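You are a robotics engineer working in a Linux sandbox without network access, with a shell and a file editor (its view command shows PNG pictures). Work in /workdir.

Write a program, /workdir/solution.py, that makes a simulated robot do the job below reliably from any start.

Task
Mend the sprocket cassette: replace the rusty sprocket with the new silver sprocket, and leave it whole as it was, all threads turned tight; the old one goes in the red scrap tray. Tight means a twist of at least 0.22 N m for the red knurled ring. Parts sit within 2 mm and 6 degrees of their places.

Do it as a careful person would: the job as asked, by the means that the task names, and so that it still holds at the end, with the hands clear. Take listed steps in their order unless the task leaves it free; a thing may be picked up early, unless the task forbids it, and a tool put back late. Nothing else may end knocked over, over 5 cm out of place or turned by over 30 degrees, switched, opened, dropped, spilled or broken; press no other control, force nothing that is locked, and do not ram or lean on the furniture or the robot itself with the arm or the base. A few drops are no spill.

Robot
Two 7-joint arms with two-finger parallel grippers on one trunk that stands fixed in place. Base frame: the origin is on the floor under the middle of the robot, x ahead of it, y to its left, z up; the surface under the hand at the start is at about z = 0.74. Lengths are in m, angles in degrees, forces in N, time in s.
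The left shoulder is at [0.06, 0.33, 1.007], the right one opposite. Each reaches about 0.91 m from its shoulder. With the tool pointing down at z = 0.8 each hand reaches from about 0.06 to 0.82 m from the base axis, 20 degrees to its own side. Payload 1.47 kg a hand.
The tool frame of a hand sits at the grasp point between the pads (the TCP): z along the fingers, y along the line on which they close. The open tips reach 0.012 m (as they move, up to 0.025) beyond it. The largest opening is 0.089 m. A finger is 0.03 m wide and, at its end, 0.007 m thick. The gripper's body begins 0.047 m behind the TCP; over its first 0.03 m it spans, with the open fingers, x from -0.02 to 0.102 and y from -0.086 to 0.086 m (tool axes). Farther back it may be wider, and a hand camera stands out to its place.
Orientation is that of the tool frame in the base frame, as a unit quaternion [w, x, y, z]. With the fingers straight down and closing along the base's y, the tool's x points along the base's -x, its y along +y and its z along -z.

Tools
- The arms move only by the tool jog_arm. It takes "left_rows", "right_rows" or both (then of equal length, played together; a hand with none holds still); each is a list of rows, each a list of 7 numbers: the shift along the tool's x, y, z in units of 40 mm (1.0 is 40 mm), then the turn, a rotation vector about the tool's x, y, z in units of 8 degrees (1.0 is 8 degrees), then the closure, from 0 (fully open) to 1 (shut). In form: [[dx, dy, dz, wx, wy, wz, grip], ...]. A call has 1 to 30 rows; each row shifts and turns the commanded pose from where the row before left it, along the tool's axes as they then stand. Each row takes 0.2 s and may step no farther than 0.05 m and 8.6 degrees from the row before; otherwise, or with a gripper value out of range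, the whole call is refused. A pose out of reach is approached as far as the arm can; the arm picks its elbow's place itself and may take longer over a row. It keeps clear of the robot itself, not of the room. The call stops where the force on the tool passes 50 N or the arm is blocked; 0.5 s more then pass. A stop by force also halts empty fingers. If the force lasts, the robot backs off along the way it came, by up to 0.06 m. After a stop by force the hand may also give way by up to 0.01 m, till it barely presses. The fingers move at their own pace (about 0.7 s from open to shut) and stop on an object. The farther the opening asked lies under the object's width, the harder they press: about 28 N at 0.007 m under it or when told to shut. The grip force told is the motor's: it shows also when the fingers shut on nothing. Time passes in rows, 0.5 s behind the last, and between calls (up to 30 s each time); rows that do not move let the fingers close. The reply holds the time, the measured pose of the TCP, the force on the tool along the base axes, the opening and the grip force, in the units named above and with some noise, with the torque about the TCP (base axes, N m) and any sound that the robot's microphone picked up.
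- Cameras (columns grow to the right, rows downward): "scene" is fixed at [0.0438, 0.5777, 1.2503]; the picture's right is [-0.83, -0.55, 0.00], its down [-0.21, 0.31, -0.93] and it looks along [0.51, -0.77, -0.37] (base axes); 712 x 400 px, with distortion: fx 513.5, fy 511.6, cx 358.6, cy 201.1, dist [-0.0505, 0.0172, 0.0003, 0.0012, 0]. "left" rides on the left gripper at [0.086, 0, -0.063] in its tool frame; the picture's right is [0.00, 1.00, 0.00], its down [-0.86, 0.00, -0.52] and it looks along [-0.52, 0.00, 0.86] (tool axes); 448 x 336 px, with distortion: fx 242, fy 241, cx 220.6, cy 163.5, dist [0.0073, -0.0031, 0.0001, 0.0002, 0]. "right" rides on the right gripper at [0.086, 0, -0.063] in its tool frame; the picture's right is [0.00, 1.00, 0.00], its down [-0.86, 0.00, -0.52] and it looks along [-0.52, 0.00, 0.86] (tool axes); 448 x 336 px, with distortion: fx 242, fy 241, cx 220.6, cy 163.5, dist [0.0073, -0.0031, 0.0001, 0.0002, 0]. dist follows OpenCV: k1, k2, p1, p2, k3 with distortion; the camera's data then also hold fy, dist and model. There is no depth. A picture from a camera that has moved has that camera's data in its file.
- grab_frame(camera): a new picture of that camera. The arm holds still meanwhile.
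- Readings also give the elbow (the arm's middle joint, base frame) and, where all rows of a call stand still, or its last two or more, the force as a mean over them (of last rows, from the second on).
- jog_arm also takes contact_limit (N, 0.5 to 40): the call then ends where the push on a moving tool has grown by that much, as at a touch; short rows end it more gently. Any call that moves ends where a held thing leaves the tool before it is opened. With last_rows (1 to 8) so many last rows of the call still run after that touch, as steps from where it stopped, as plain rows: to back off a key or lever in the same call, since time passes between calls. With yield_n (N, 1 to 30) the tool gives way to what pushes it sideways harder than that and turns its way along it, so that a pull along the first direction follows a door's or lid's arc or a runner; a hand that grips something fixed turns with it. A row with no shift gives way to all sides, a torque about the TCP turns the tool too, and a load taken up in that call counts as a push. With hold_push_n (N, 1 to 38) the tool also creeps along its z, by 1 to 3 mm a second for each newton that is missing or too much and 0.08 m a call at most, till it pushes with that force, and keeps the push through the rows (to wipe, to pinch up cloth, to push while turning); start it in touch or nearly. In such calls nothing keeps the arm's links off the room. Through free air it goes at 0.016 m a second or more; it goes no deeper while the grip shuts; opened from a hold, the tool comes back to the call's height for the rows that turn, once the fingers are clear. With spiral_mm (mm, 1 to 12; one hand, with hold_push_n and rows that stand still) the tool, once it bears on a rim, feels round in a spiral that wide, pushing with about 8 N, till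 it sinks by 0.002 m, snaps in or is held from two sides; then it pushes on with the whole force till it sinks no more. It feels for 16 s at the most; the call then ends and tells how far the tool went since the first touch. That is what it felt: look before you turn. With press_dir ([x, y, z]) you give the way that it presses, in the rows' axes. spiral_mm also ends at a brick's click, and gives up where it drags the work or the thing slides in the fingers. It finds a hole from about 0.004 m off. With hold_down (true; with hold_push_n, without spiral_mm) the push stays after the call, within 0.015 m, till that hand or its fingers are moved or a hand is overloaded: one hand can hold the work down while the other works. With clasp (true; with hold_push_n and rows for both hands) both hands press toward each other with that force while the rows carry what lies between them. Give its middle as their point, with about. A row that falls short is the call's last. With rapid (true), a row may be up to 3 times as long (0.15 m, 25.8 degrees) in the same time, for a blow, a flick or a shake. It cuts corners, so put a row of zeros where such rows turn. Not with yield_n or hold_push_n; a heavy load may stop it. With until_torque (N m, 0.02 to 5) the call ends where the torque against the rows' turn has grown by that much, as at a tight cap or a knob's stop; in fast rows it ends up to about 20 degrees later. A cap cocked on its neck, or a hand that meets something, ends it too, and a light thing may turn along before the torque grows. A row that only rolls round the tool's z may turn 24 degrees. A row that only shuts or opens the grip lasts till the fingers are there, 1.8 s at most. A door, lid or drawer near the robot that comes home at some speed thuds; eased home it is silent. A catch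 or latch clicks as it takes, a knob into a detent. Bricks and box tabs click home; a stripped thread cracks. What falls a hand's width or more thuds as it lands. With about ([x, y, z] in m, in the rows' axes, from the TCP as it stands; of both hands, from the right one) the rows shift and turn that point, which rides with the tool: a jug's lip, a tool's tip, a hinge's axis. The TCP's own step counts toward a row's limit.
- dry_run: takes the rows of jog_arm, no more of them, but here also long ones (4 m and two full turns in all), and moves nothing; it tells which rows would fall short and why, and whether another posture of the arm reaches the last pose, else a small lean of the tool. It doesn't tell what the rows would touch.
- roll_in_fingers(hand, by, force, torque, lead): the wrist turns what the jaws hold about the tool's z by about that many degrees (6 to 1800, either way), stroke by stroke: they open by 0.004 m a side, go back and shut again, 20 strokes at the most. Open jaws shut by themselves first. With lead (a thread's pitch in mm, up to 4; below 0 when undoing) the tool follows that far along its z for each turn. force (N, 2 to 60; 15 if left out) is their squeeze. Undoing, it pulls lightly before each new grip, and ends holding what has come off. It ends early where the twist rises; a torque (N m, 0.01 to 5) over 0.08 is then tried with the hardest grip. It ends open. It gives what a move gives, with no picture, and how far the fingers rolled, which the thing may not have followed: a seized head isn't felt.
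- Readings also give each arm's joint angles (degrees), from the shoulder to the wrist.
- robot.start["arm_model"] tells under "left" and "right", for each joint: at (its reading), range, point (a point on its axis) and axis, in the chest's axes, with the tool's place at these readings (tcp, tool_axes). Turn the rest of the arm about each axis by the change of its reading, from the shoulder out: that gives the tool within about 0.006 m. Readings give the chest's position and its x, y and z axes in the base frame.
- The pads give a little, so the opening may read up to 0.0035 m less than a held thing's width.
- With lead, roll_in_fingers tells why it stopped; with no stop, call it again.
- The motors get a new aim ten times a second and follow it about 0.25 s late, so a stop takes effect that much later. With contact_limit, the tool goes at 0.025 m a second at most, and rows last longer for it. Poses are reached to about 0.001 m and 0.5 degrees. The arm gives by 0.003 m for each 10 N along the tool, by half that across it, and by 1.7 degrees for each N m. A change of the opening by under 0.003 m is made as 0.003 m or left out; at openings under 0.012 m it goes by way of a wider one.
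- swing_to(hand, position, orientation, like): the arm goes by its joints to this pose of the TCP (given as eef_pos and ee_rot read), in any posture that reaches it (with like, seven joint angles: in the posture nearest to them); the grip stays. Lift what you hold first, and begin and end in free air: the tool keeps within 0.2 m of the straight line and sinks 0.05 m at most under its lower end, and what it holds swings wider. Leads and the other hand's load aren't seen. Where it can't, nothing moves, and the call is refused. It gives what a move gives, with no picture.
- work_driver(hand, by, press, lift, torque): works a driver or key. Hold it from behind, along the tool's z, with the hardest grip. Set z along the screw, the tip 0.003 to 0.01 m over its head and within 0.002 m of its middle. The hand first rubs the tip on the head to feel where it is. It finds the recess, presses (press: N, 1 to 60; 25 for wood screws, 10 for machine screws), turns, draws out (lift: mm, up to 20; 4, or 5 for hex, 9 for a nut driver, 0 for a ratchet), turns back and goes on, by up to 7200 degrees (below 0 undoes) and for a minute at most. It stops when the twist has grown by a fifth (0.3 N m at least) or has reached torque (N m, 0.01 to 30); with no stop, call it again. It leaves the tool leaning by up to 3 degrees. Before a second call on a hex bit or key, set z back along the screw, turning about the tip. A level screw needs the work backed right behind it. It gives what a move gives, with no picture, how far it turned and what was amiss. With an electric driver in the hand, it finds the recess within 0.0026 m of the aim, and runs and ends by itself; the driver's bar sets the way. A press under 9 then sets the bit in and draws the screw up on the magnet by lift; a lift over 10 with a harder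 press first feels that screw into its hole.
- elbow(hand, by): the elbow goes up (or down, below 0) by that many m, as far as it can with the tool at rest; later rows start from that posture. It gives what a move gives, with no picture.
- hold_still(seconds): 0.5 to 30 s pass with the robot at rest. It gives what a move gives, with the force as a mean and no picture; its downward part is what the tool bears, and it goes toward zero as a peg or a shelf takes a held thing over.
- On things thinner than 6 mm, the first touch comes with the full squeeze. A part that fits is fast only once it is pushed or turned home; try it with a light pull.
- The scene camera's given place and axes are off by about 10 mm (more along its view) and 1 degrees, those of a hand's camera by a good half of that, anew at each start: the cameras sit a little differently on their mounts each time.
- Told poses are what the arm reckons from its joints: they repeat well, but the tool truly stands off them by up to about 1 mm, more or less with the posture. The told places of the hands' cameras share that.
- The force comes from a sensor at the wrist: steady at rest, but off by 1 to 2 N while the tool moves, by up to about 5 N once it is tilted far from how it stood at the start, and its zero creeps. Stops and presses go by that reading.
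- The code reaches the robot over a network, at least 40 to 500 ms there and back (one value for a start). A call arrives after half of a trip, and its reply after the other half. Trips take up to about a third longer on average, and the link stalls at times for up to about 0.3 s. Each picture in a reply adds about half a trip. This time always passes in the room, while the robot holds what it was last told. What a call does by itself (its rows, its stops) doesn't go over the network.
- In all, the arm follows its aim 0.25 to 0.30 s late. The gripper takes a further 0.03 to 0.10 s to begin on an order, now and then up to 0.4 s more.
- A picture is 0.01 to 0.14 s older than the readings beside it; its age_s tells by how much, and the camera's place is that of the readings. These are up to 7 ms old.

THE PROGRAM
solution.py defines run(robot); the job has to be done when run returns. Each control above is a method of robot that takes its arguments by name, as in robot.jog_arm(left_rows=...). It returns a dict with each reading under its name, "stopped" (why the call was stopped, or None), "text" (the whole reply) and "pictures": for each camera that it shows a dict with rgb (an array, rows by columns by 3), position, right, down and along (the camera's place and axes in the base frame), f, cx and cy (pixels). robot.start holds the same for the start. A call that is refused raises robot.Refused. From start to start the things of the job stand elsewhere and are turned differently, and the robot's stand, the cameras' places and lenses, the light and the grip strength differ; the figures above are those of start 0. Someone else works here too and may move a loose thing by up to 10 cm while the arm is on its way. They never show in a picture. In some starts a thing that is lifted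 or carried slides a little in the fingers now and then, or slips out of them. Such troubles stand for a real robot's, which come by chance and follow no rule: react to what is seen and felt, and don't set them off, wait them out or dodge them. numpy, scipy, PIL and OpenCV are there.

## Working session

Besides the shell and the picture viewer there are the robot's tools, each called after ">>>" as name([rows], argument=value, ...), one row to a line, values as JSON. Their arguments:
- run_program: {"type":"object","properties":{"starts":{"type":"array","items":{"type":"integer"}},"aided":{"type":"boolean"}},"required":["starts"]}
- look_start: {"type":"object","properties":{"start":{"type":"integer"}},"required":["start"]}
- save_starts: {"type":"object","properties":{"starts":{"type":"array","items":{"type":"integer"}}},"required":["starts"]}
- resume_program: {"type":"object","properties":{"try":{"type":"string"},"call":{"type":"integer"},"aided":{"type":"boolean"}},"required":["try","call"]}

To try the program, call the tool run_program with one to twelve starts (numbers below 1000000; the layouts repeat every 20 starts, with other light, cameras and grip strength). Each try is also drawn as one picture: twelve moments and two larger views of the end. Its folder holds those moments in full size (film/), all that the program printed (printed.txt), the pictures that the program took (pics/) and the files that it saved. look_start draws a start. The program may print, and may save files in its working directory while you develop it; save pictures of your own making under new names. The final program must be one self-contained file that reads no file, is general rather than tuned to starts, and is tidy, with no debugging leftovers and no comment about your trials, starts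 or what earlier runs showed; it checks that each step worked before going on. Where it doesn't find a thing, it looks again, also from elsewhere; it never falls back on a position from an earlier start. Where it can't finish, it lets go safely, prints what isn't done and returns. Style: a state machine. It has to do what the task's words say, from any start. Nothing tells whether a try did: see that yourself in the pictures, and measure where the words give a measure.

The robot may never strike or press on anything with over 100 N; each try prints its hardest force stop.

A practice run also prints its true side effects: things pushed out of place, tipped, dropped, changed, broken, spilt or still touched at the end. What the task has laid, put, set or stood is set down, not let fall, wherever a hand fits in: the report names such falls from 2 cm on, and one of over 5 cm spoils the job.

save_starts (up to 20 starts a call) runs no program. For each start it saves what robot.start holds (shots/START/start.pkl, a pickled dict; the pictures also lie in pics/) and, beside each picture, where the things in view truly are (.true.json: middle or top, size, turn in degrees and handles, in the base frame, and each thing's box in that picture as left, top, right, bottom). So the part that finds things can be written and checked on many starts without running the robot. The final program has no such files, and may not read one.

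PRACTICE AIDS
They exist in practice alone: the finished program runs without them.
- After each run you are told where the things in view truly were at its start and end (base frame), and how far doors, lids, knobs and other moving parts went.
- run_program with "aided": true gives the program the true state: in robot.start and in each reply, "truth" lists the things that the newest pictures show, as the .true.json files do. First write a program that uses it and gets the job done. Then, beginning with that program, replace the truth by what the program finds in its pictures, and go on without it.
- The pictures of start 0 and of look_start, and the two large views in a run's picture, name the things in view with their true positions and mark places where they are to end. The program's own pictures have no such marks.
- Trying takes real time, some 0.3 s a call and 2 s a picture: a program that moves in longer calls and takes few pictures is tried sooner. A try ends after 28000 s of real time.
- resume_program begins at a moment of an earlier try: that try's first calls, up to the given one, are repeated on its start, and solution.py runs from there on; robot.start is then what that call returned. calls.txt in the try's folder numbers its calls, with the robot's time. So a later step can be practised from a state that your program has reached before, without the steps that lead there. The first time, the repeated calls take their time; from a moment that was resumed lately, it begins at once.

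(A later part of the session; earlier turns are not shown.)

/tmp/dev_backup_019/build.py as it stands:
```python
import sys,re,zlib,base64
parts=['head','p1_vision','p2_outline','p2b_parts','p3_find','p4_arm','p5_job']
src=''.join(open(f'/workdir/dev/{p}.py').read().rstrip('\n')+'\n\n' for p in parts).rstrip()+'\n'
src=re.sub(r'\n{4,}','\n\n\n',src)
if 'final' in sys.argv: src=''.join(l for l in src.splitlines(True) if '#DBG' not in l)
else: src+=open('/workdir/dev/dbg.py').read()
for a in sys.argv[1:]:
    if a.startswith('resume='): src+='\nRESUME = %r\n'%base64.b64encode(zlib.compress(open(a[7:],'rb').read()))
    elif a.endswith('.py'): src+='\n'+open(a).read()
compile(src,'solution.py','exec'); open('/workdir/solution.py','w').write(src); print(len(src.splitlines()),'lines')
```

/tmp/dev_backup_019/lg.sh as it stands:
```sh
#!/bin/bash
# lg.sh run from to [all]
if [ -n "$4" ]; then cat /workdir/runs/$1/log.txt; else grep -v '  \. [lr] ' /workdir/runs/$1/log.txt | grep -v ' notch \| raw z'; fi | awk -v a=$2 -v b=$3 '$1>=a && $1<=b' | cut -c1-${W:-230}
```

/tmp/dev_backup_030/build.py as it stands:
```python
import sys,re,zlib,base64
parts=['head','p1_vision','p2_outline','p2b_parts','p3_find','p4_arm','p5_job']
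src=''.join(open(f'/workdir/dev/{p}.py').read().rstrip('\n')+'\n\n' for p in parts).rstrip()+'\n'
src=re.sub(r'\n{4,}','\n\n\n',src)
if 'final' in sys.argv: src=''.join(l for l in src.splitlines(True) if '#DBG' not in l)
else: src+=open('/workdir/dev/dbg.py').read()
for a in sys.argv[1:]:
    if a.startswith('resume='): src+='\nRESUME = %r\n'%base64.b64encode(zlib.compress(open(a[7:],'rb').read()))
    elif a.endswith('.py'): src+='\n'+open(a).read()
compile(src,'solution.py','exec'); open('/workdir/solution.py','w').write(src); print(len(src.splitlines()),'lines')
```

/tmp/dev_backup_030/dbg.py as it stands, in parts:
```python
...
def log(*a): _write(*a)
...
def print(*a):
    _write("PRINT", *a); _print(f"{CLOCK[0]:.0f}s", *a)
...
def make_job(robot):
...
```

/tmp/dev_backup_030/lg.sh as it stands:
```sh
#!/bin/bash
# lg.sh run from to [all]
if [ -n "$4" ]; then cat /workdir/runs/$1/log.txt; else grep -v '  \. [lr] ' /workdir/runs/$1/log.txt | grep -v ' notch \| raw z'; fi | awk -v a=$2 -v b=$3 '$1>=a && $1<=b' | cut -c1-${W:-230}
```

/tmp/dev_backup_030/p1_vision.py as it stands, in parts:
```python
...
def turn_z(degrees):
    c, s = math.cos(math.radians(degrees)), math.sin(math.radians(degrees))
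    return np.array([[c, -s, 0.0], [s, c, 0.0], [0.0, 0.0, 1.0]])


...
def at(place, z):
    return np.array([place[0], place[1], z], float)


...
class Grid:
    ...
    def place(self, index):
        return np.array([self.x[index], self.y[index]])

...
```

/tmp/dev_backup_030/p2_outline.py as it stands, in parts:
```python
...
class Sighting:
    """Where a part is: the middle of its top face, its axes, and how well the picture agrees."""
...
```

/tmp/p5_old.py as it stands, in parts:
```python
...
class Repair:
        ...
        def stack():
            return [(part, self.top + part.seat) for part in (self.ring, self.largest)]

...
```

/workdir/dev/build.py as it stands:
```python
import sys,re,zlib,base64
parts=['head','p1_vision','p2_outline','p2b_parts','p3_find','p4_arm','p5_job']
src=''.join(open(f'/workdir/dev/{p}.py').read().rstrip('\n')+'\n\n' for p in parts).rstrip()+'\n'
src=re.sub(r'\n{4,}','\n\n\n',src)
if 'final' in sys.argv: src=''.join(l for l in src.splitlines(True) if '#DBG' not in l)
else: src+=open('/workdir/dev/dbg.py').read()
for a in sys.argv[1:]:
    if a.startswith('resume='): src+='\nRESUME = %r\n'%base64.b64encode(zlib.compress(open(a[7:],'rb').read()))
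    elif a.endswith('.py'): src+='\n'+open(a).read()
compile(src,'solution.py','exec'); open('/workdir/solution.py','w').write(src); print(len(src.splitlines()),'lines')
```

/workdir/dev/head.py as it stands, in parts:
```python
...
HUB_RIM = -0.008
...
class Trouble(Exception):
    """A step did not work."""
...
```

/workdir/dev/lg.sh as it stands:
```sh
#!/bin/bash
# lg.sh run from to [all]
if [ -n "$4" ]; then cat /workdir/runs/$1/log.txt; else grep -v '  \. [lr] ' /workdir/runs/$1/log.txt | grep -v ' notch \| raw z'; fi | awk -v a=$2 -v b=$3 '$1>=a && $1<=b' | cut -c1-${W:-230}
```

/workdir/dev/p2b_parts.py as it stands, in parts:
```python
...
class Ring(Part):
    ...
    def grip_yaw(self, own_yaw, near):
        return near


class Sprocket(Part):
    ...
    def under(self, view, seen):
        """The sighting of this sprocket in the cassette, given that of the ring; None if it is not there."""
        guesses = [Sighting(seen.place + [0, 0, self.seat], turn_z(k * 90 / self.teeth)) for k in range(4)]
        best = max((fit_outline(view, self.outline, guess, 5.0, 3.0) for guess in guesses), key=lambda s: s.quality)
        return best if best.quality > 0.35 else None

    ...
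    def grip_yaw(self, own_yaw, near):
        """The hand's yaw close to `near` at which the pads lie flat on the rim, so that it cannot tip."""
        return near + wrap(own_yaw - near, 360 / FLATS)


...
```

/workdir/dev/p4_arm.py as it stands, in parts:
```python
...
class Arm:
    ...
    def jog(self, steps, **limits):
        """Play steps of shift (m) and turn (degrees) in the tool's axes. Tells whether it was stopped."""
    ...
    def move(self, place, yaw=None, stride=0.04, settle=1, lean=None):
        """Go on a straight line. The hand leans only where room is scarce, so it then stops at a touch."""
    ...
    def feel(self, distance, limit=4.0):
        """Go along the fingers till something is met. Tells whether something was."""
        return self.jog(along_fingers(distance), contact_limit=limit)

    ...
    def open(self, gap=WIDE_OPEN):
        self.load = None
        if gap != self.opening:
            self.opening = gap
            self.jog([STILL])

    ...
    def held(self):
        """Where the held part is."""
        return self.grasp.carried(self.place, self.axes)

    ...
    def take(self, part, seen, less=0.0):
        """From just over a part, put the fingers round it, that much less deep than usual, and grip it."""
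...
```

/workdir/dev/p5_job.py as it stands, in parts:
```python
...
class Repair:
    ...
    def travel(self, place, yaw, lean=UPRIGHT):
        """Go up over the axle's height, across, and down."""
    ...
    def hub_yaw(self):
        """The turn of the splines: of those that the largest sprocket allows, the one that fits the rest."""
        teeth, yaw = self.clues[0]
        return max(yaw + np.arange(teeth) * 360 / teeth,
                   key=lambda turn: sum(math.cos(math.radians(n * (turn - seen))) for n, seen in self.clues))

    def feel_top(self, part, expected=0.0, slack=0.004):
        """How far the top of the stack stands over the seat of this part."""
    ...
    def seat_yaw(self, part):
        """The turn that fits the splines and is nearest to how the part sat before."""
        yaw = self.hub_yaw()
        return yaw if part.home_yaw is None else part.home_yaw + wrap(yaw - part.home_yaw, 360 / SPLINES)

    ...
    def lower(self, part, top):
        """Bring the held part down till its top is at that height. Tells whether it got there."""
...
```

View /tmp/a.png

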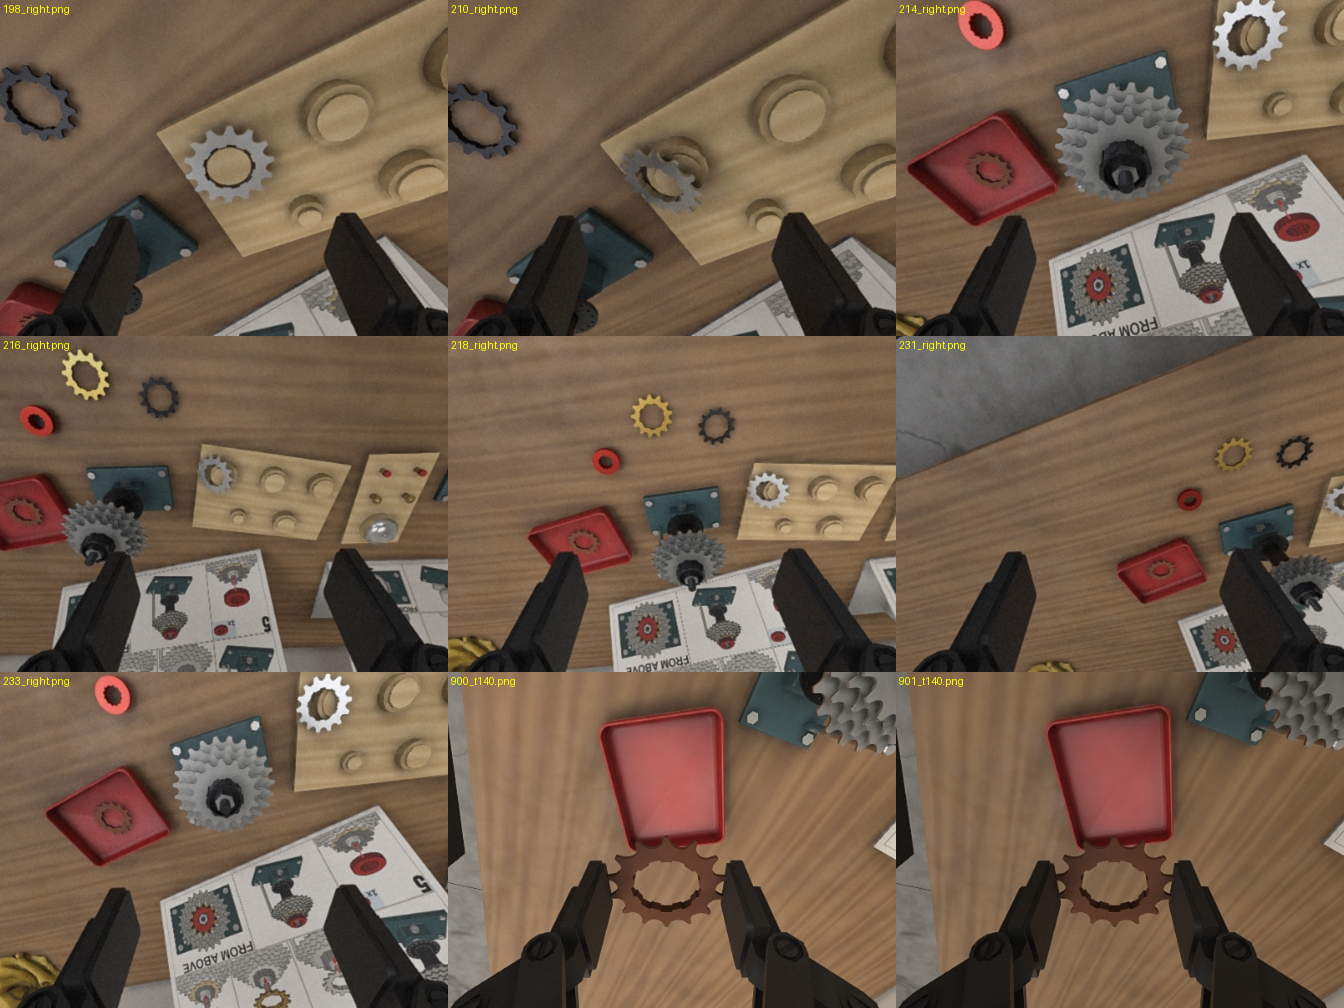

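```bash
cd /workdir; for d in runs/02[2-7]_start100; do echo "== $d"; grep TEST $d/log.txt | cut -c1-190 | head -18; done; sed -n '/^def run/,$p' runs/025_start100/solution.py | tail -22 | cut -c1-200
```

```text
== runs/022_start100
 197.3 TEST plain stays
 216.3 TEST fast CLINGS
 235.0 TEST plain CLINGS
 255.2 TEST wiggle CLINGS
 274.2 TEST plain CLINGS
 293.5 TEST rock CLINGS
 312.1 TEST plain stays
 333.5 TEST shear stays
 361.7 TEST plain stays
== runs/023_start100
 199.4 TEST 8 0.0411 False [('gold ', 0.891, -90.0, 0), ('rusty', 0.886, -90.0, 0)] [('gold ', 0.892, -82.0, 0), ('rusty', 0.887, -82.0, 0)] [('gold ', 0.92, -90.0, 0), ('rusty', 0.915, -90.
 221.5 TEST 8 0.0416 False [('gold ', 0.892, -90.0, 1), ('rusty', 0.874, -90.0, 0)] [('gold ', 0.891, -82.0, 1), ('rusty', 0.874, -90.0, 0)] [('gold ', 0.921, -90.0, 1), ('rusty', 0.874, -90
 243.5 TEST 8 0.0406 False [('gold ', 0.891, -90.0, 0), ('rusty', 0.886, -90.0, 0)] [('gold ', 0.892, -82.0, 0), ('rusty', 0.887, -82.0, 1)] [('gold ', 0.92, -90.0, 1), ('rusty', 0.915, -90.
 266.4 TEST -8 0.0408 False [('gold ', 0.891, -90.0, 0), ('rusty', 0.874, -90.0, 0)] [('gold ', 0.891, -97.0, 0), ('rusty', 0.874, -90.0, 0)] [('gold ', 0.92, -90.0, 0), ('rusty', 0.874, -90
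 289.8 TEST 15 0.0413 False [('gold ', 0.891, -90.0, 0), ('rusty', 0.886, -90.0, 0)] [('gold ', 0.892, -75.0, 0), ('rusty', 0.888, -75.0, 0)] [('gold ', 0.921, -90.0, 0), ('rusty', 0.916, -9
 312.8 TEST 15 0.0411 False [('gold ', 0.891, -90.0, 0), ('rusty', 0.886, -90.0, 0)] [('gold ', 0.892, -75.0, 0), ('rusty', 0.888, -75.0, 0)] [('gold ', 0.921, -90.0, 0), ('rusty', 0.916, -9
 335.8 TEST 8 0.0417 False [('gold ', 0.891, -90.0, 0), ('rusty', 0.886, -90.0, 0)] [('gold ', 0.892, -82.0, 0), ('rusty', 0.887, -82.0, 0)] [('gold ', 0.921, -90.0, 1), ('rusty', 0.916, -90
 357.6 TEST 8 0.0413 False [('gold ', 0.891, -90.0, 0), ('rusty', 0.886, -90.0, 1)] [('gold ', 0.892, -82.0, 0), ('rusty', 0.887, -82.0, 1)] [('gold ', 0.921, -90.0, 0), ('rusty', 0.916, -90
 380.0 TEST 8 0.0408 False [('gold ', 0.891, -90.0, 0), ('rusty', 0.886, -90.0, 0)] [('gold ', 0.892, -82.0, 0), ('rusty', 0.887, -82.0, 0)] [('gold ', 0.92, -90.0, 0), ('rusty', 0.915, -90.
 402.6 TEST 8 0.0408 False [('gold ', 0.891, -90.0, 0), ('rusty', 0.886, -90.0, 0)] [('gold ', 0.892, -82.0, 0), ('rusty', 0.887, -82.0, 0)] [('gold ', 0.92, -90.0, 0), ('rusty', 0.915, -90.
== runs/024_start100
 200.9 TEST 9.00 8.80 False 8.84 -0.01 | g 0.888 -90.0 r 0.883 -90.0 | g 0.888 -81.0 r 0.874 -90.0 | g 0.893 -90.0 r 0.874 -90.0
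 221.4 TEST 8.00 8.40 True 1.30 -0.13 | g 0.888 -90.0 r 0.883 -90.0 | g 0.887 -89.0 r 0.883 -89.0 | g 0.894 -90.0 r 0.889 -90.0
 241.9 TEST 7.00 7.10 True 1.62 -0.04 | g 0.886 -90.0 r 0.882 -90.0 | g 0.886 -89.0 r 0.881 -89.0 | g 0.894 -90.0 r 0.889 -90.0
 263.0 TEST 6.00 5.60 True 1.64 0. | g 0.885 -90.0 r 0.88 -90.0 | g 0.885 -89.0 r 0.88 -89.0 | g 0.892 -90.0 r 0.887 -90.0
 283.6 TEST 5.00 4.80 True 1.72 -0.02 | g 0.884 -90.0 r 0.879 -90.0 | g 0.885 -89.0 r 0.88 -89.0 | g 0.894 -90.0 r 0.874 -90.0
 304.0 TEST 4.00 4.30 True 1.78 -0.01 | g 0.884 -90.0 r 0.874 -90.0 | g 0.884 -89.0 r 0.874 -90.0 | g 0.894 -91.0 r 0.874 -90.0
 327.3 TEST 10.00 10.00 True 1.67 0. | g 0.889 -90.0 r 0.884 -90.0 | g 0.889 -89.0 r 0.884 -89.0 | g 0.893 -90.0 r 0.888 -90.0
 348.9 TEST 8.00 7.70 False 8.83 0. | g 0.887 -90.0 r 0.874 -90.0 | g 0.888 -81.0 r 0.874 -90.0 | g 0.894 -90.0 r 0.874 -90.0
 369.4 TEST 7.00 7.10 True 1.65 -0.03 | g 0.886 -90.0 r 0.881 -90.0 | g 0.887 -89.0 r 0.882 -89.0 | g 0.894 -90.0 r 0.889 -90.0
 390.2 TEST 9.00 9.20 True 1.30 0.01 | g 0.889 -90.0 r 0.884 -90.0 | g 0.888 -89.0 r 0.883 -89.0 | g 0.893 -90.0 r 0.888 -90.0
== runs/025_start100
 205.3 TEST slow deep 3.96 [54.80 27.90] 0.0:0.0 0.7:0.0 0.7:0.1 1.7:0.1 2.7:-0.3 2.7:-0.2 3.4:-0.1 | g 0.886 r 0.874
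 230.8 TEST slow deep 4.56 [54.80 27.70] 1.1:0.1 1.1:-0.1 1.7:-0.1 2.7:-0.7 2.6:-0.6 3.4:-0.8 3.3:-0.6 | g 0.887 r 0.882
 256.8 TEST slow deep 3.66 [55.20 28.20] 0.0:0.3 0.8:0.0 0.7:0.0 1.7:0.1 1.6:0.1 2.4:-0.4 3.3:-0.5 | g 0.886 r 0.882
 268.8 TEST notouch deep 3.46 [54.80 27.80]  | g 0.886 r 0.881
 279.5 TEST notouch deep 2.66 [54.80 28.40]  | g 0.886 r 0.882
 290.3 TEST notouch deep 2.46 [54.80 27.90]  | g 0.887 r 0.88
 301.6 TEST notouch deep 3.86 [55.20 27.90]  | g 0.886 r 0.881
 312.6 TEST notouch deep 3.16 [55.20 28.40]  | g 0.886 r 0.881
== runs/026_start100
 198.2 TEST shift 11.40 [0.3 0.1 -0.3] | g 0.892 -90.0 t0 r 0.874 -90.0 t0 | g 0.891 -90.0 t0 r 0.874 -90.0 t0
 217.3 TEST shift 12.00 [-2.80 -2.00 -0.3] | g 0.891 -90.0 t0 r 0.886 -90.0 t0 | g 0.891 -90.0 t0 r 0.886 -90.0 t0
 236.6 TEST shift 12.00 [-4.30 -1.10 0.9] | g 0.891 -90.0 t0 r 0.887 -90.0 t0 | g 0.891 -90.0 t0 r 0.886 -90.0 t0
 256.4 TEST shift 11.50 [-4.40 -4.50 0.6] | g 0.891 -90.0 t0 r 0.886 -90.0 t0 | g 0.891 -90.0 t0 r 0.886 -90.0 t0
 275.7 TEST shift 12.40 [-5.30 -3.40 2.40] | g 0.892 -90.0 t0 r 0.887 -90.0 t0 | g 0.892 -90.0 t0 r 0.887 -90.0 t0
 294.9 TEST shift 12.60 [0.7 0.1 -0.3] | g 0.891 -90.0 t0 r 0.887 -90.0 t0 | g 0.892 -90.0 t0 r 0.874 -90.0 t0
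 314.6 TEST shift 12.20 [-3.00 -3.30 0.8] | g 0.891 -90.0 t0 r 0.886 -90.0 t0 | g 0.891 -90.0 t0 r 0.886 -90.0 t0
 331.8 TEST twist 8.60 -0.65 | g 0.888 -90.0 t0 r 0.883 -90.0 t0 | g 0.888 -91.0 t0 r 0.883 -91.0 t0
 370.4 TEST twist 9.10 -0.01 | g 0.889 -90.0 t0 r 0.884 -90.0 t0 | g 0.888 -91.0 t0 r 0.874 -90.0 t0
 389.7 TEST twist 8.80 -0.71 | g 0.888 -91.0 t0 r 0.883 -91.0 t0 | g 0.888 -91.0 t0 r 0.883 -91.0 t0
 415.4 TEST twist 9.10 0. | g 0.889 -90.0 t0 r 0.874 -91.0 t0 | g 0.888 -90.0 t0 r 0.874 -91.0 t0
 434.8 TEST twist 8.60 -0.68 | g 0.888 -90.0 t0 r 0.883 -90.0 t0 | g 0.888 -91.0 t0 r 0.883 -91.0 t0
 457.8 TEST twist 9.70 0.01 | g 0.889 -90.0 t0 r 0.884 -90.0 t0 | g 0.889 -91.0 t0 r 0.874 -90.0 t0
 478.9 TEST twist 9.80 0.02 | g 0.888 -91.0 t0 r 0.874 -90.0 t0 | g 0.889 -90.0 t0 r 0.874 -90.0 t0
== runs/027_start100
 198.2 TEST twist 10.40 -0.01 | g 0.89 -90.0 t0 r 0.874 -90.0 t0 | g 0.89 -90.0 t0 r 0.874 -90.0 t0
 217.6 TEST twist 10.60 -0.79 | g 0.89 -90.0 t0 r 0.885 -90.0 t0 | g 0.89 -94.0 t0 r 0.874 -90.0 t0
 243.1 TEST twist 10.80 -0.77 | g 0.889 -90.0 t0 r 0.885 -90.0 t0 | g 0.89 -93.0 t0 r 0.874 -90.0 t0
 270.1 TEST twist 10.40 -0.71 | g 0.889 -90.0 t0 r 0.884 -90.0 t0 | g 0.89 -91.0 t1 r 0.885 -91.0 t1
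 295.8 TEST twist 10.80 -0.01 | g 0.89 -90.0 t0 r 0.885 -90.0 t0 | g 0.89 -92.0 t0 r 0.874 -89.0 t0
 322.5 TEST twist 10.30 0. | g 0.89 -89.0 t0 r 0.885 -89.0 t0 | g 0.89 -90.0 t0 r 0.874 -89.0 t0
 342.9 TEST twist 10.50 -0.7 | g 0.889 -90.0 t0 r 0.884 -90.0 t0 | g 0.889 -91.0 t0 r 0.884 -91.0 t1
 367.7 TEST twist 10.00 -0.75 | g 0.889 -90.0 t0 r 0.884 -90.0 t0 | g 0.89 -93.0 t0 r 0.874 -91.0 t0
 392.0 TEST twist 10.30 0. | g 0.889 -90.0 t0 r 0.884 -90.0 t0 | g 0.89 -90.0 t0 r 0.874 -90.0 t0
 411.9 TEST twist 10.10 0. | g 0.89 -90.0 t0 r 0.874 -90.0 t0 | g 0.889 -90.0 t0 r 0.874 -90.0 t0
 429.5 TEST shift 11.20 [-8.90 -7.10 2.60] | g 0.89 -90.0 t0 r 0.885 -90.0 t0 | g 0.89 -90.0 t0 r 0.884 -90.0 t4
 448.6 TEST shift 10.60 [-9.70 -4.90 2.10] | g 0.89 -90.0 t0 r 0.885 -90.0 t0 | g 0.89 -90.0 t0 r 0.885 -90.0 t0
 467.8 TEST shift 10.30 [-10.40 -2.80 1.70] | g 0.89 -90.0 t0 r 0.885 -90.0 t0 | g 0.89 -90.0 t0 r 0.885 -90.0 t0
 487.5 TEST shift 11.00 [0.3 -0.4 -0.3] | g 0.891 -90.0 t0 r 0.874 -90.0 t0 | g 0.89 -90.0 t0 r 0.874 -90.0 t0
 506.8 TEST shift 10.90 [-11.90 -6.40 2.40] | g 0.89 -90.0 t0 r 0.885 -90.0 t0 | g 0.89 -90.0 t0 r 0.885 -90.0 t0
 526.1 TEST shift 11.30 [0.6 -0.2 -0.4] | g 0.89 -90.0 t1 r 0.874 -91.0 t0 | g 0.89 -90.0 t1 r 0.874 -91.0 t0
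        job.travel(at(job.hub, job.high), part.grip_yaw(job.hub_yaw(), yaw))
        if touch: job.feel_top(part)
        else:
            arm.open(part.width + 0.012); arm.move(at(job.hub, job.top + part.seat + 0.026), stride=0.01)
        arm.open(part.width + 0.012)
        arm.jog(arm.steps(at(job.hub, job.top + part.seat + fingertips(part.width) - bite), None, 0.002), contact_limit=5.0)
        arm.open(part.width - squeeze)
        arm.load, arm.grasp = part, Sighting(at(job.hub, job.top + part.seat), np.eye(3)).within(arm.place, arm.axes)
        z0, F, g = arm.place[2], [], (arm.gap * 1000, arm.squeeze)
        if slow:
            for k in range(7):
                arm.jog([[0, 0, -0.0005, 0, 0, 0], STILL, STILL, STILL]); F.append(f"{(arm.place[2]-z0)*1000:.1f}:{arm.force[2]:.1f}")
        arm.feel(arm.place[2] - z0 - 0.007, limit=15.0)
        log("TEST", name, "deep", (job.top + part.seat + fingertips(part.width) - z0) * 1000, g, " ".join(F), "|", z_of())
        if lower: job.lower(part, job.top + part.seat)
        else: arm.move(at(arm.aim, z0 + 0.001), stride=0.003)
        arm.open(part.width + 0.012)
    for k in range(3): trial("slow", -50 - 20 * k, slow=True)
    for k in range(5): trial("notouch", -50 - 20 * (k % 3), touch=False, lower=False)
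    for k in range(4): trial("shallow", -50 - 20 * (k % 3), bite=0.002)
    for k in range(4): trial("deep", -50 - 20 * (k % 3), bite=0.0047)
    for k in range(4): trial("soft", -50 - 20 * (k % 3), squeeze=0.002)
```

```bash
cd /workdir; W=200 dev/lg.sh 038_start126 150 204 all | grep -v 'notch\|raw z' | sed 's/J \[[^]]*\]//' | cut -c1-170; grep -l 'clings' runs/*/printed.txt
```

```text
 151.0       . r #96 7 [392.30 -131.20 822.40] -14.70 off [-0.9 -0. 0.3]  F [0.1 -0.7 0.1] T [0.11 0.02 0.] gap 48.80 0.1  
 151.0 STATE pull black sprocket #96
 152.5       . r #97 4 [392.80 -131.00 940.60] -14.70 off [-0.4 0.2 0.3]  F [-0.1 -1.00 -0.4] T [0.15 -0.02 0.] gap 48.80 0.1  
 154.3       . r #98 6 [528.90 -69.50 940.00] -39.77 off [-0.6 -0.1 -0.3]  F [-0.1 -0.8 -0.3] T [0.12 -0.02 0.] gap 48.80 0.1  
 155.3       . r #99 1 [528.90 -69.50 940.30] -39.77 off [-0.6 -0.1 -0.]  F [-0.1 -1.00 -0.3] T [0.14 -0.03 0.] gap 41.60 0.  
 158.2       . r #100 12 [529.40 -69.10 910.20] -39.77 off [-0.1 0.3 7.20]  F [-0.4 -1.10 0.6] T [0.14 -0.02 0.01] gap 41.60 0. STOP 
 158.2    touch black sprocket found-expected 0.1493
 159.2       . r #101 2 [529.20 -69.40 912.00] -39.77 off [-0.2 -0.3 -0.2]  F [0.1 -1.00 -0.3] T [0.14 0.01 0.] gap 41.60 0.  
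 160.2       . r #102 1 [529.30 -69.40 912.00] -39.77 off [-0.1 -0.3 -0.2]  F [-0.1 -1.00 -0.3] T [0.15 -0.01 0.01] gap 63.60 0.  
 161.6       . r #103 4 [529.50 -69.30 904.20] -39.77 off [-0. 0.1 -0.6]  F [0. -0.9 -0.1] T [0.13 -0.01 0.01] gap 63.60 0.  
 162.6       . r #104 1 [529.40 -69.40 904.00] -39.77 off [-0.1 0. -0.8]  F [-0.2 -1.10 0.] T [0.13 0.01 0.] gap 51.60 28.00  
 164.3       . r #105 5 [529.00 -69.10 912.40] -39.77 off [-0.5 0.3 -0.4]  F [-0.1 -0.9 -1.10] T [0.14 -0.02 0.] gap 51.60 28.00  
 165.3       . r #106 2 [529.90 -69.70 939.80] -39.77 off [0.4 -0.3 -0.5]  F [0. -0.4 -1.20] T [0.07 0. 0.01] gap 51.60 27.50  
 165.3       PIC 107 
 165.3    in hand black sprocket offset [-0.2615 0.4155 17.52] deep -0.0002 moved [0.3036 0.2093 -0.0001] 30.33 tilt 0.1385 q 0.7923 at [0.5303 -0.0695 0.9223]
 165.3    hub yaw 30.15
 169.4       . r #108 20 [529.60 -69.00 911.50] -39.77 off [0.1 0.4 11.10]  F [-0.5 -1.00 -1.10] T [0.12 -0.02 0.01] gap 51.60 28.00 STOP 
 169.4    lowered black sprocket short 7.65
 171.2       . r #109 6 [529.50 -69.00 903.90] -39.77 off [-0.1 -0. 4.00]  F [0.1 -0.7 -0.2] T [0.09 0.01 0.01] gap 51.60 27.80 STOP 
 171.2    lowered black sprocket short 0.0492
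 171.2 PRINT the gold sprocket clings to the black sprocket
 172.3       . r #110 1 [529.50 -69.00 903.80] -39.77 off [0. 0. -0.1]  F [0.1 -0.6 -0.3] T [0.08 0.01 0.01] gap 63.60 0.  
 172.3 STATE pull black sprocket #110
 173.3       . r #111 2 [529.60 -70.20 940.90] -39.77 off [0.1 -1.20 0.6]  F [-0.2 -0.9 -0.4] T [0.14 -0.03 0.] gap 63.60 0.1  
 174.9       . r #112 5 [529.50 -70.20 941.00] -70.05 off [-0. -0.8 0.7]  F [0.1 -1.00 -0.7] T [0.15 0. 0.] gap 63.60 0.  
 175.9       . r #113 1 [529.60 -70.00 940.00] -70.05 off [0.1 -0.6 -0.3]  F [0.4 -1.00 -0.9] T [0.15 0.05 0.01] gap 41.60 0.1  
 178.6       . r #114 12 [529.70 -70.00 909.90] -70.05 off [0.2 -0.6 6.90]  F [-0.4 -1.20 0.4] T [0.16 -0.02 0.01] gap 41.60 0.4 STOP 
 178.6    touch black sprocket found-expected -0.1507
 179.6       . r #115 2 [529.50 -70.10 912.00] -70.05 off [-0.2 -0.1 0.1]  F [-0.4 -0.9 -0.4] T [0.14 -0.07 0.01] gap 41.60 0.1  
 180.7       . r #116 1 [529.50 -70.10 912.00] -70.05 off [-0.2 -0.1 0.1]  F [-0.4 -0.9 -0.4] T [0.14 -0.06 0.01] gap 63.60 0.  
 182.1       . r #117 4 [529.80 -69.00 905.10] -70.05 off [0.3 0.4 0.6]  F [0.2 -1.20 -0.1] T [0.19 0.02 0.01] gap 63.60 0.  
 183.1       . r #118 1 [529.80 -69.20 905.10] -70.05 off [0.3 0.2 0.6]  F [-0.4 -1.60 -0.1] T [0.19 0.05 0.01] gap 51.20 28.30  
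 184.5       . r #119 3 [529.60 -68.50 910.40] -70.05 off [0.1 0.9 0.4]  F [0.4 -0.3 -1.00] T [0.21 0. 0.] gap 51.20 28.10  
 185.5       . r #120 2 [528.00 -68.40 909.30] -64.27 off [-1.50 1.00 -0.7]  F [-0.8 1.40 -2.50] T [0.25 0.01 -0.22] gap 51.20 27.80  
 186.9       . r #121 4 [530.50 -69.80 909.90] -75.62 off [1.00 -0.4 -0.1]  F [3.50 -0.6 -1.30] T [0.17 -0.06 0.17] gap 51.20 28.40  
 187.9       . r #122 2 [529.50 -69.60 909.50] -70.21 off [-0. -0.2 -0.5]  F [0.6 0.2 -0.8] T [0.21 -0.06 -0.01] gap 51.20 28.40  
 188.9       . r #123 2 [529.50 -69.00 913.70] -70.05 off [-0. 0.4 -0.]  F [0.6 0.4 -1.10] T [0.19 -0.05 0.01] gap 51.20 28.00  
 189.9       . r #124 2 [529.10 -69.10 940.10] -70.05 off [-0.4 0.3 -0.2]  F [0. -0.8 -0.8] T [0.11 0. 0.] gap 51.20 27.70  
 189.9       PIC 125 
 189.9    in hand black sprocket offset [-0.5387 0.3277 18.78] deep 0.1339 moved [0.7401 -0.1296 0.1359] -0.2412 tilt 0.3658 q 0.6861 at [0.5296 -0.0695 0.9213]
 193.2       . r #126 20 [529.40 -69.00 920.70] -70.05 off [-0.1 0.4 19.40]  F [0. -0.7 -0.5] T [0.11 -0.01 0.01] gap 51.20 27.40 STOP 
 193.2    lowered black sprocket short 15.58
 194.4       . r #127 10 [529.60 -68.90 920.60] -70.05 off [0.1 0.1 19.50]  F [0. -0.9 -0.3] T [0.12 0.01 0.] gap 51.20 28.30 STOP 
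 194.4    lowered black sprocket short 15.49
 195.2       . r #128 1 [529.80 -68.80 920.40] -70.05 off [0.2 0.1 -0.2]  F [-1.70 -1.80 3.70] T [0.14 0.02 0.03] gap 51.20 28.20  
 196.2       . r #129 1 [529.70 -68.70 919.80] -70.05 off [0.1 0.2 1.20]  F [-0.1 -0.9 -0.4] T [0.13 -0.02 0.01] gap 51.20 27.80 STOP 
 196.2    pressed 14.69
 202.9       . r #130 1 [529.20 -70.00 911.10] -69.70 off [-0.5 -1.30 -8.70]  F [0.5 -0.8 -0.1] T [0.12 0.01 0.02] gap 50.80 27.60 STOP the right tool went since the firs
 202.9    spiralled 6.02 [0.9915 -0.6941]
 202.9 PRINT the gold sprocket clings to the black sprocket
 203.9       . r #131 1 [529.10 -70.00 911.10] -69.70 off [-0.1 0. 0.]  F [0.2 -0.9 -0.1] T [0.13 0.03 0.02] gap 64.00 0.1  
 203.9 STATE pull black sprocket #131
runs/038_start126/printed.txt
```

```bash
cd /workdir; cat > dev/x2.py <<'E'
def run(robot):
    job = make_job(robot); arm = job.arm; part = job.stack[-1]; under = job.stack[-2]
    def z_of():
        r = job.robot.grab_frame(camera=arm.side)
        d = {x["name"]: x for x in r["truth"]}
        return " ".join(f'{n[:1]} {d[n]["centre"][2]} {d[n].get("yaw")} t{d[n].get("tilt")}' for n in (part.name, under.name) if n in d)
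    def trial(name, yaw, act):
        job.travel(at(job.hub, job.high), part.grip_yaw(job.hub_yaw(), yaw))
        over = job.feel_top(part)
        if abs(over) > 0.002: log("TEST not seated", over, z_of()); raise Trouble("x")
        arm.take(part, Sighting(at(job.hub, job.top + part.seat + over), turn_z(job.seat_yaw(part))))
        z0, y0 = arm.place[2], arm.yaw
        arm.feel(-(HUB_RIM - part.seat + 0.0035), limit=15.0)
        a = z_of(); h = (arm.place[2] - z0) * 1000; out = act()
        log("TEST", name, h, out, "|", a, "|", z_of(), (arm.place[2] - z0) * 1000, arm.gap * 1000)
        arm.move(at(job.hub + arm.place[:2] - arm.held().place[:2], arm.aim[2]), y0, settle=2)
        job.lower(part, job.top + part.seat)
        arm.open(part.width + 0.012)
    def twist(angle, n):
        arm.twist(angle, stride=2.5); t = arm.torque[2]
        s = arm.jog([[0, 0, -0.006 / n, 0, 0, 0]] * n); return t, s
    try:
        for k in range(8): trial("hold4", -50 - 20 * (k % 3), lambda: twist(4, 3))
        for k in range(8): trial("slow4", -50 - 20 * (k % 3), lambda: twist(4, 15))
    except Trouble as e: print(e)
E
python3 dev/build.py resume=runs/021_start100/state_116.pkl dev/x2.py
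```

```text
1711 lines
```

>>> resume_program(try="021_start100", call=116, aided=true)

```text
start 100: the program ran to its end; ended at 221 s after 30 calls; force stops 0; side effects: cassette middle is still touched; picture: runs/039_start100/film.png
truly, at the start (base frame, m): new silver sprocket middle [0.504, 0.053, 0.766], turned -73.0 degrees; gold sprocket middle [0.53, -0.07, 0.879], turned -90.0 degrees; black sprocket middle [0.53, -0.07, 0.884], turned -90.0 degrees; red knurled ring middle [0.53, -0.07, 0.888], turned -90.0 degrees; rusty sprocket middle [0.53, -0.07, 0.874], turned -90.0 degrees; scrap tray top [0.445, -0.216, 0.744], turned -64.0 degrees; red scrap tray middle [0.445, -0.216, 0.752], turned -64.0 degrees
truly, at the end (base frame, m): new silver sprocket middle [0.504, 0.053, 0.766], turned -73.0 degrees; gold sprocket middle [0.529, -0.068, 0.894], turned -93.0 degrees; black sprocket middle [0.358, -0.09, 0.742], turned -89.0 degrees; red knurled ring middle [0.394, -0.006, 0.746], turned 179.0 degrees; rusty sprocket middle [0.529, -0.068, 0.889], turned -93.0 degrees; scrap tray top [0.445, -0.216, 0.744], turned -64.0 degrees; red scrap tray middle [0.445, -0.216, 0.752], turned -64.0 degrees; sprocket board middle [0.518, 0.137, 0.754], turned -73.0 degrees; cassette leaflet middle [0.818, 0.003, 0.873], turned -88.0 degrees; red peg cap middle [0.505, 0.37, 0.763], turned -90.0 degrees; brass striker ring middle [0.551, 0.318, 0.763], turned -90.0 degrees; red peg cap middle [0.505, 0.318, 0.763], turned -90.0 degrees; brass striker ring middle [0.551, 0.37, 0.763], turned -90.0 degrees; bell dome middle [0.615, 0.344, 0.765], turned -90.0 degrees; dome board middle [0.567, 0.344, 0.752], turned -90.0 degrees
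221s the right arm did not get where it was sent
```

```bash
cd /workdir; grep TEST runs/039_start100/log.txt | cut -c1-190; python3 dev/build.py resume=runs/038_start126/state_96.pkl dev/x2.py
```

```text
 198.4 TEST hold4 8.70 [-0.01 False] | g 0.888 -90.0 t0 r 0.874 -90.0 t0 | g 0.894 -86.0 t0 r 0.874 -90.0 t0 14.30 54.80
 219.2 TEST hold4 8.60 [-0.64 False] | g 0.888 -90.0 t0 r 0.883 -90.0 t0 | g 0.887 -89.0 t0 r 0.883 -89.0 t0 8.50 55.20
1711 lines
```

>>> resume_program(try="038_start126", call=96, aided=true)

```text
start 126: the program ran to its end; ended at 263 s after 92 calls; force stops 0; side effects: cassette small is still touched; picture: runs/040_start126/film.png
truly, at the start (base frame, m): new silver sprocket middle [0.472, 0.051, 0.766], turned -60.0 degrees; gold sprocket middle [0.53, -0.07, 0.879], turned -90.0 degrees; black sprocket middle [0.53, -0.07, 0.884], turned -90.0 degrees; red knurled ring middle [0.53, -0.07, 0.888], turned -90.0 degrees; rusty sprocket middle [0.53, -0.07, 0.874], turned -90.0 degrees; scrap tray top [0.537, -0.231, 0.744], turned -100.0 degrees; red scrap tray middle [0.537, -0.231, 0.752], turned -100.0 degrees; sprocket board middle [0.466, 0.136, 0.754], turned -60.0 degrees
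truly, at the end (base frame, m): new silver sprocket middle [0.472, 0.051, 0.766], turned -60.0 degrees; gold sprocket middle [0.53, -0.07, 0.881], turned -90.0 degrees; black sprocket middle [0.53, -0.07, 0.886], turned -90.0 degrees; red knurled ring middle [0.393, -0.131, 0.746], turned -180.0 degrees; rusty sprocket middle [0.53, -0.07, 0.874], turned -90.0 degrees; scrap tray top [0.537, -0.231, 0.744], turned -100.0 degrees; red scrap tray middle [0.537, -0.231, 0.752], turned -100.0 degrees; sprocket board middle [0.466, 0.136, 0.754], turned -60.0 degrees; cassette leaflet middle [0.832, -0.096, 0.873], turned -75.0 degrees; red peg cap middle [0.505, 0.37, 0.763], turned -90.0 degrees; brass striker ring middle [0.551, 0.318, 0.763], turned -90.0 degrees; red peg cap middle [0.505, 0.318, 0.763], turned -90.0 degrees; brass striker ring middle [0.551, 0.37, 0.763], turned -90.0 degrees; bell dome middle [0.615, 0.344, 0.765], turned -90.0 degrees; dome board middle [0.567, 0.344, 0.752], turned -90.0 degrees
263s the black sprocket slipped out of the fingers
```

```bash
cd /workdir; grep TEST runs/040_start126/log.txt | cut -c1-190
```

```text
 166.4 TEST hold4 3.00 [0.01 False] | b 0.887 -90.0 t0 g 0.882 -90.0 t0 | b 0.893 -86.0 t0 g 0.879 -89.0 t0 9.30 52.00
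 185.1 TEST hold4 3.20 [0.01 False] | b 0.887 -90.0 t0 g 0.879 -90.0 t0 | b 0.894 -86.0 t0 g 0.879 -90.0 t0 9.60 51.60
 204.0 TEST hold4 3.30 [-0.22 False] | b 0.888 -90.0 t0 g 0.882 -90.0 t3 | b 0.893 -86.0 t2 g 0.884 -89.0 t12 9.20 51.60
 224.3 TEST hold4 3.50 [-0.34 False] | b 0.888 -90.0 t0 g 0.882 -90.0 t1 | b 0.894 -86.0 t0 g 0.879 -90.0 t0 9.80 51.60
 243.5 TEST hold4 3.60 [-0.43 False] | b 0.888 -90.0 t0 g 0.883 -90.0 t0 | b 0.89 -88.0 t0 g 0.885 -88.0 t0 5.40 51.60
```

```bash
cd /workdir; ls dev; wc -l dev/*.py; cat dev/head.py
```

```text
base.py
build.py
c1.py
dbg.py
e1.py
e2.py
e3.py
e4.py
e5.py
e6.py
e7.py
e8.py
head.py
lg.sh
m.py
mont.py
off.py
p1_vision.py
p2_outline.py
p2b_parts.py
p3_find.py
p4_arm.py
p5_job.py
stopfit.py
sum.sh
t1.py
t2.py
t3.py
t4.py
t5.py
t6.py
t7.py
t8.py
vis.py
x1.py
x2.py
x3.py
    86 dev/base.py
    10 dev/build.py
    28 dev/c1.py
    79 dev/dbg.py
    22 dev/e1.py
    19 dev/e2.py
    24 dev/e3.py
    16 dev/e4.py
    17 dev/e5.py
    11 dev/e6.py
    16 dev/e7.py
    17 dev/e8.py
    51 dev/head.py
     9 dev/m.py
    16 dev/mont.py
    24 dev/off.py
   125 dev/p1_vision.py
   162 dev/p2_outline.py
   180 dev/p2b_parts.py
    40 dev/p3_find.py
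   277 dev/p4_arm.py
   764 dev/p5_job.py
     9 dev/stopfit.py
    23 dev/t1.py
    32 dev/t2.py
    22 dev/t3.py
    28 dev/t4.py
    32 dev/t5.py
    20 dev/t6.py
    11 dev/t7.py
    30 dev/t8.py
    20 dev/vis.py
    11 dev/x1.py
    25 dev/x2.py
     7 dev/x3.py
  2263 total
"""Mend a sprocket cassette: swap the rusty sprocket for the silver one and screw the ring tight.

One arm works at the hub. It lays the ring and the two small sprockets on bare table, scraps the
rusty one and builds the stack up again. The other arm helps where something lies out of reach,
and takes over a part that has fallen upside down, to turn it.
Lengths are in m and angles in degrees unless said otherwise.
"""
import math
from collections import Counter

import cv2
import numpy as np
from scipy.optimize import least_squares
from scipy.spatial.transform import Rotation

# The robot
TABLE_Z = 0.74
WIDE_OPEN = 0.0889
WRIST_REACH = 0.645
WRIST_ROLL = 135.0          # how far the last joint is used to either side
MOUNT_SPREAD = (0.5, 0.5, 0.5, 5, 5, 10)    # how far a hand's camera may sit off: degrees, mm

# The cassette. Heights count from the top of the tight ring.
TABLE = -0.1546
PEG_TOP = TABLE + 0.029     # top of a sprocket that lies on a peg of the board
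BOARD = TABLE + 0.012
HUB_RIM = -0.008
RING_FREE = 0.0064          # top of the ring where it rests on the start of its thread
OVER_AXLE = 0.046           # TCP height at which a held part passes over the axle
HAND_OVER = (0.34, 0.0, 1.03)   # in the base frame: where the hands meet
SWING = 0.1                 # TCP height from which the arm may go by its joints
PITCH = 0.00106
SPLINES = 9
FLATS = 18                  # a sprocket's rim holds best at so many turns of the hand
TIGHT = 0.22                # N m

# Half a tooth, from its middle: share of the pitch, depth under the tip.
NEW_TOOTH = ((0, 0), (0.115, 0), (0.145, 0.0007), (0.235, 0.0035), (0.315, 0.00465), (0.4, 0.0052), (0.5, 0.0055))
WORN_TOOTH = ((0, 0), (0.05, 0), (0.11, 0.0013), (0.19, 0.0033), (0.29, 0.0046), (0.4, 0.0052), (0.5, 0.0055))

TRAY_SIZE = (0.148, 0.118)
TRAY_FLOOR, TRAY_RIM = 0.004, 0.025


class Trouble(Exception):
    """A step did not work."""


class Lost(Trouble):
    """A held part has left the fingers."""
```

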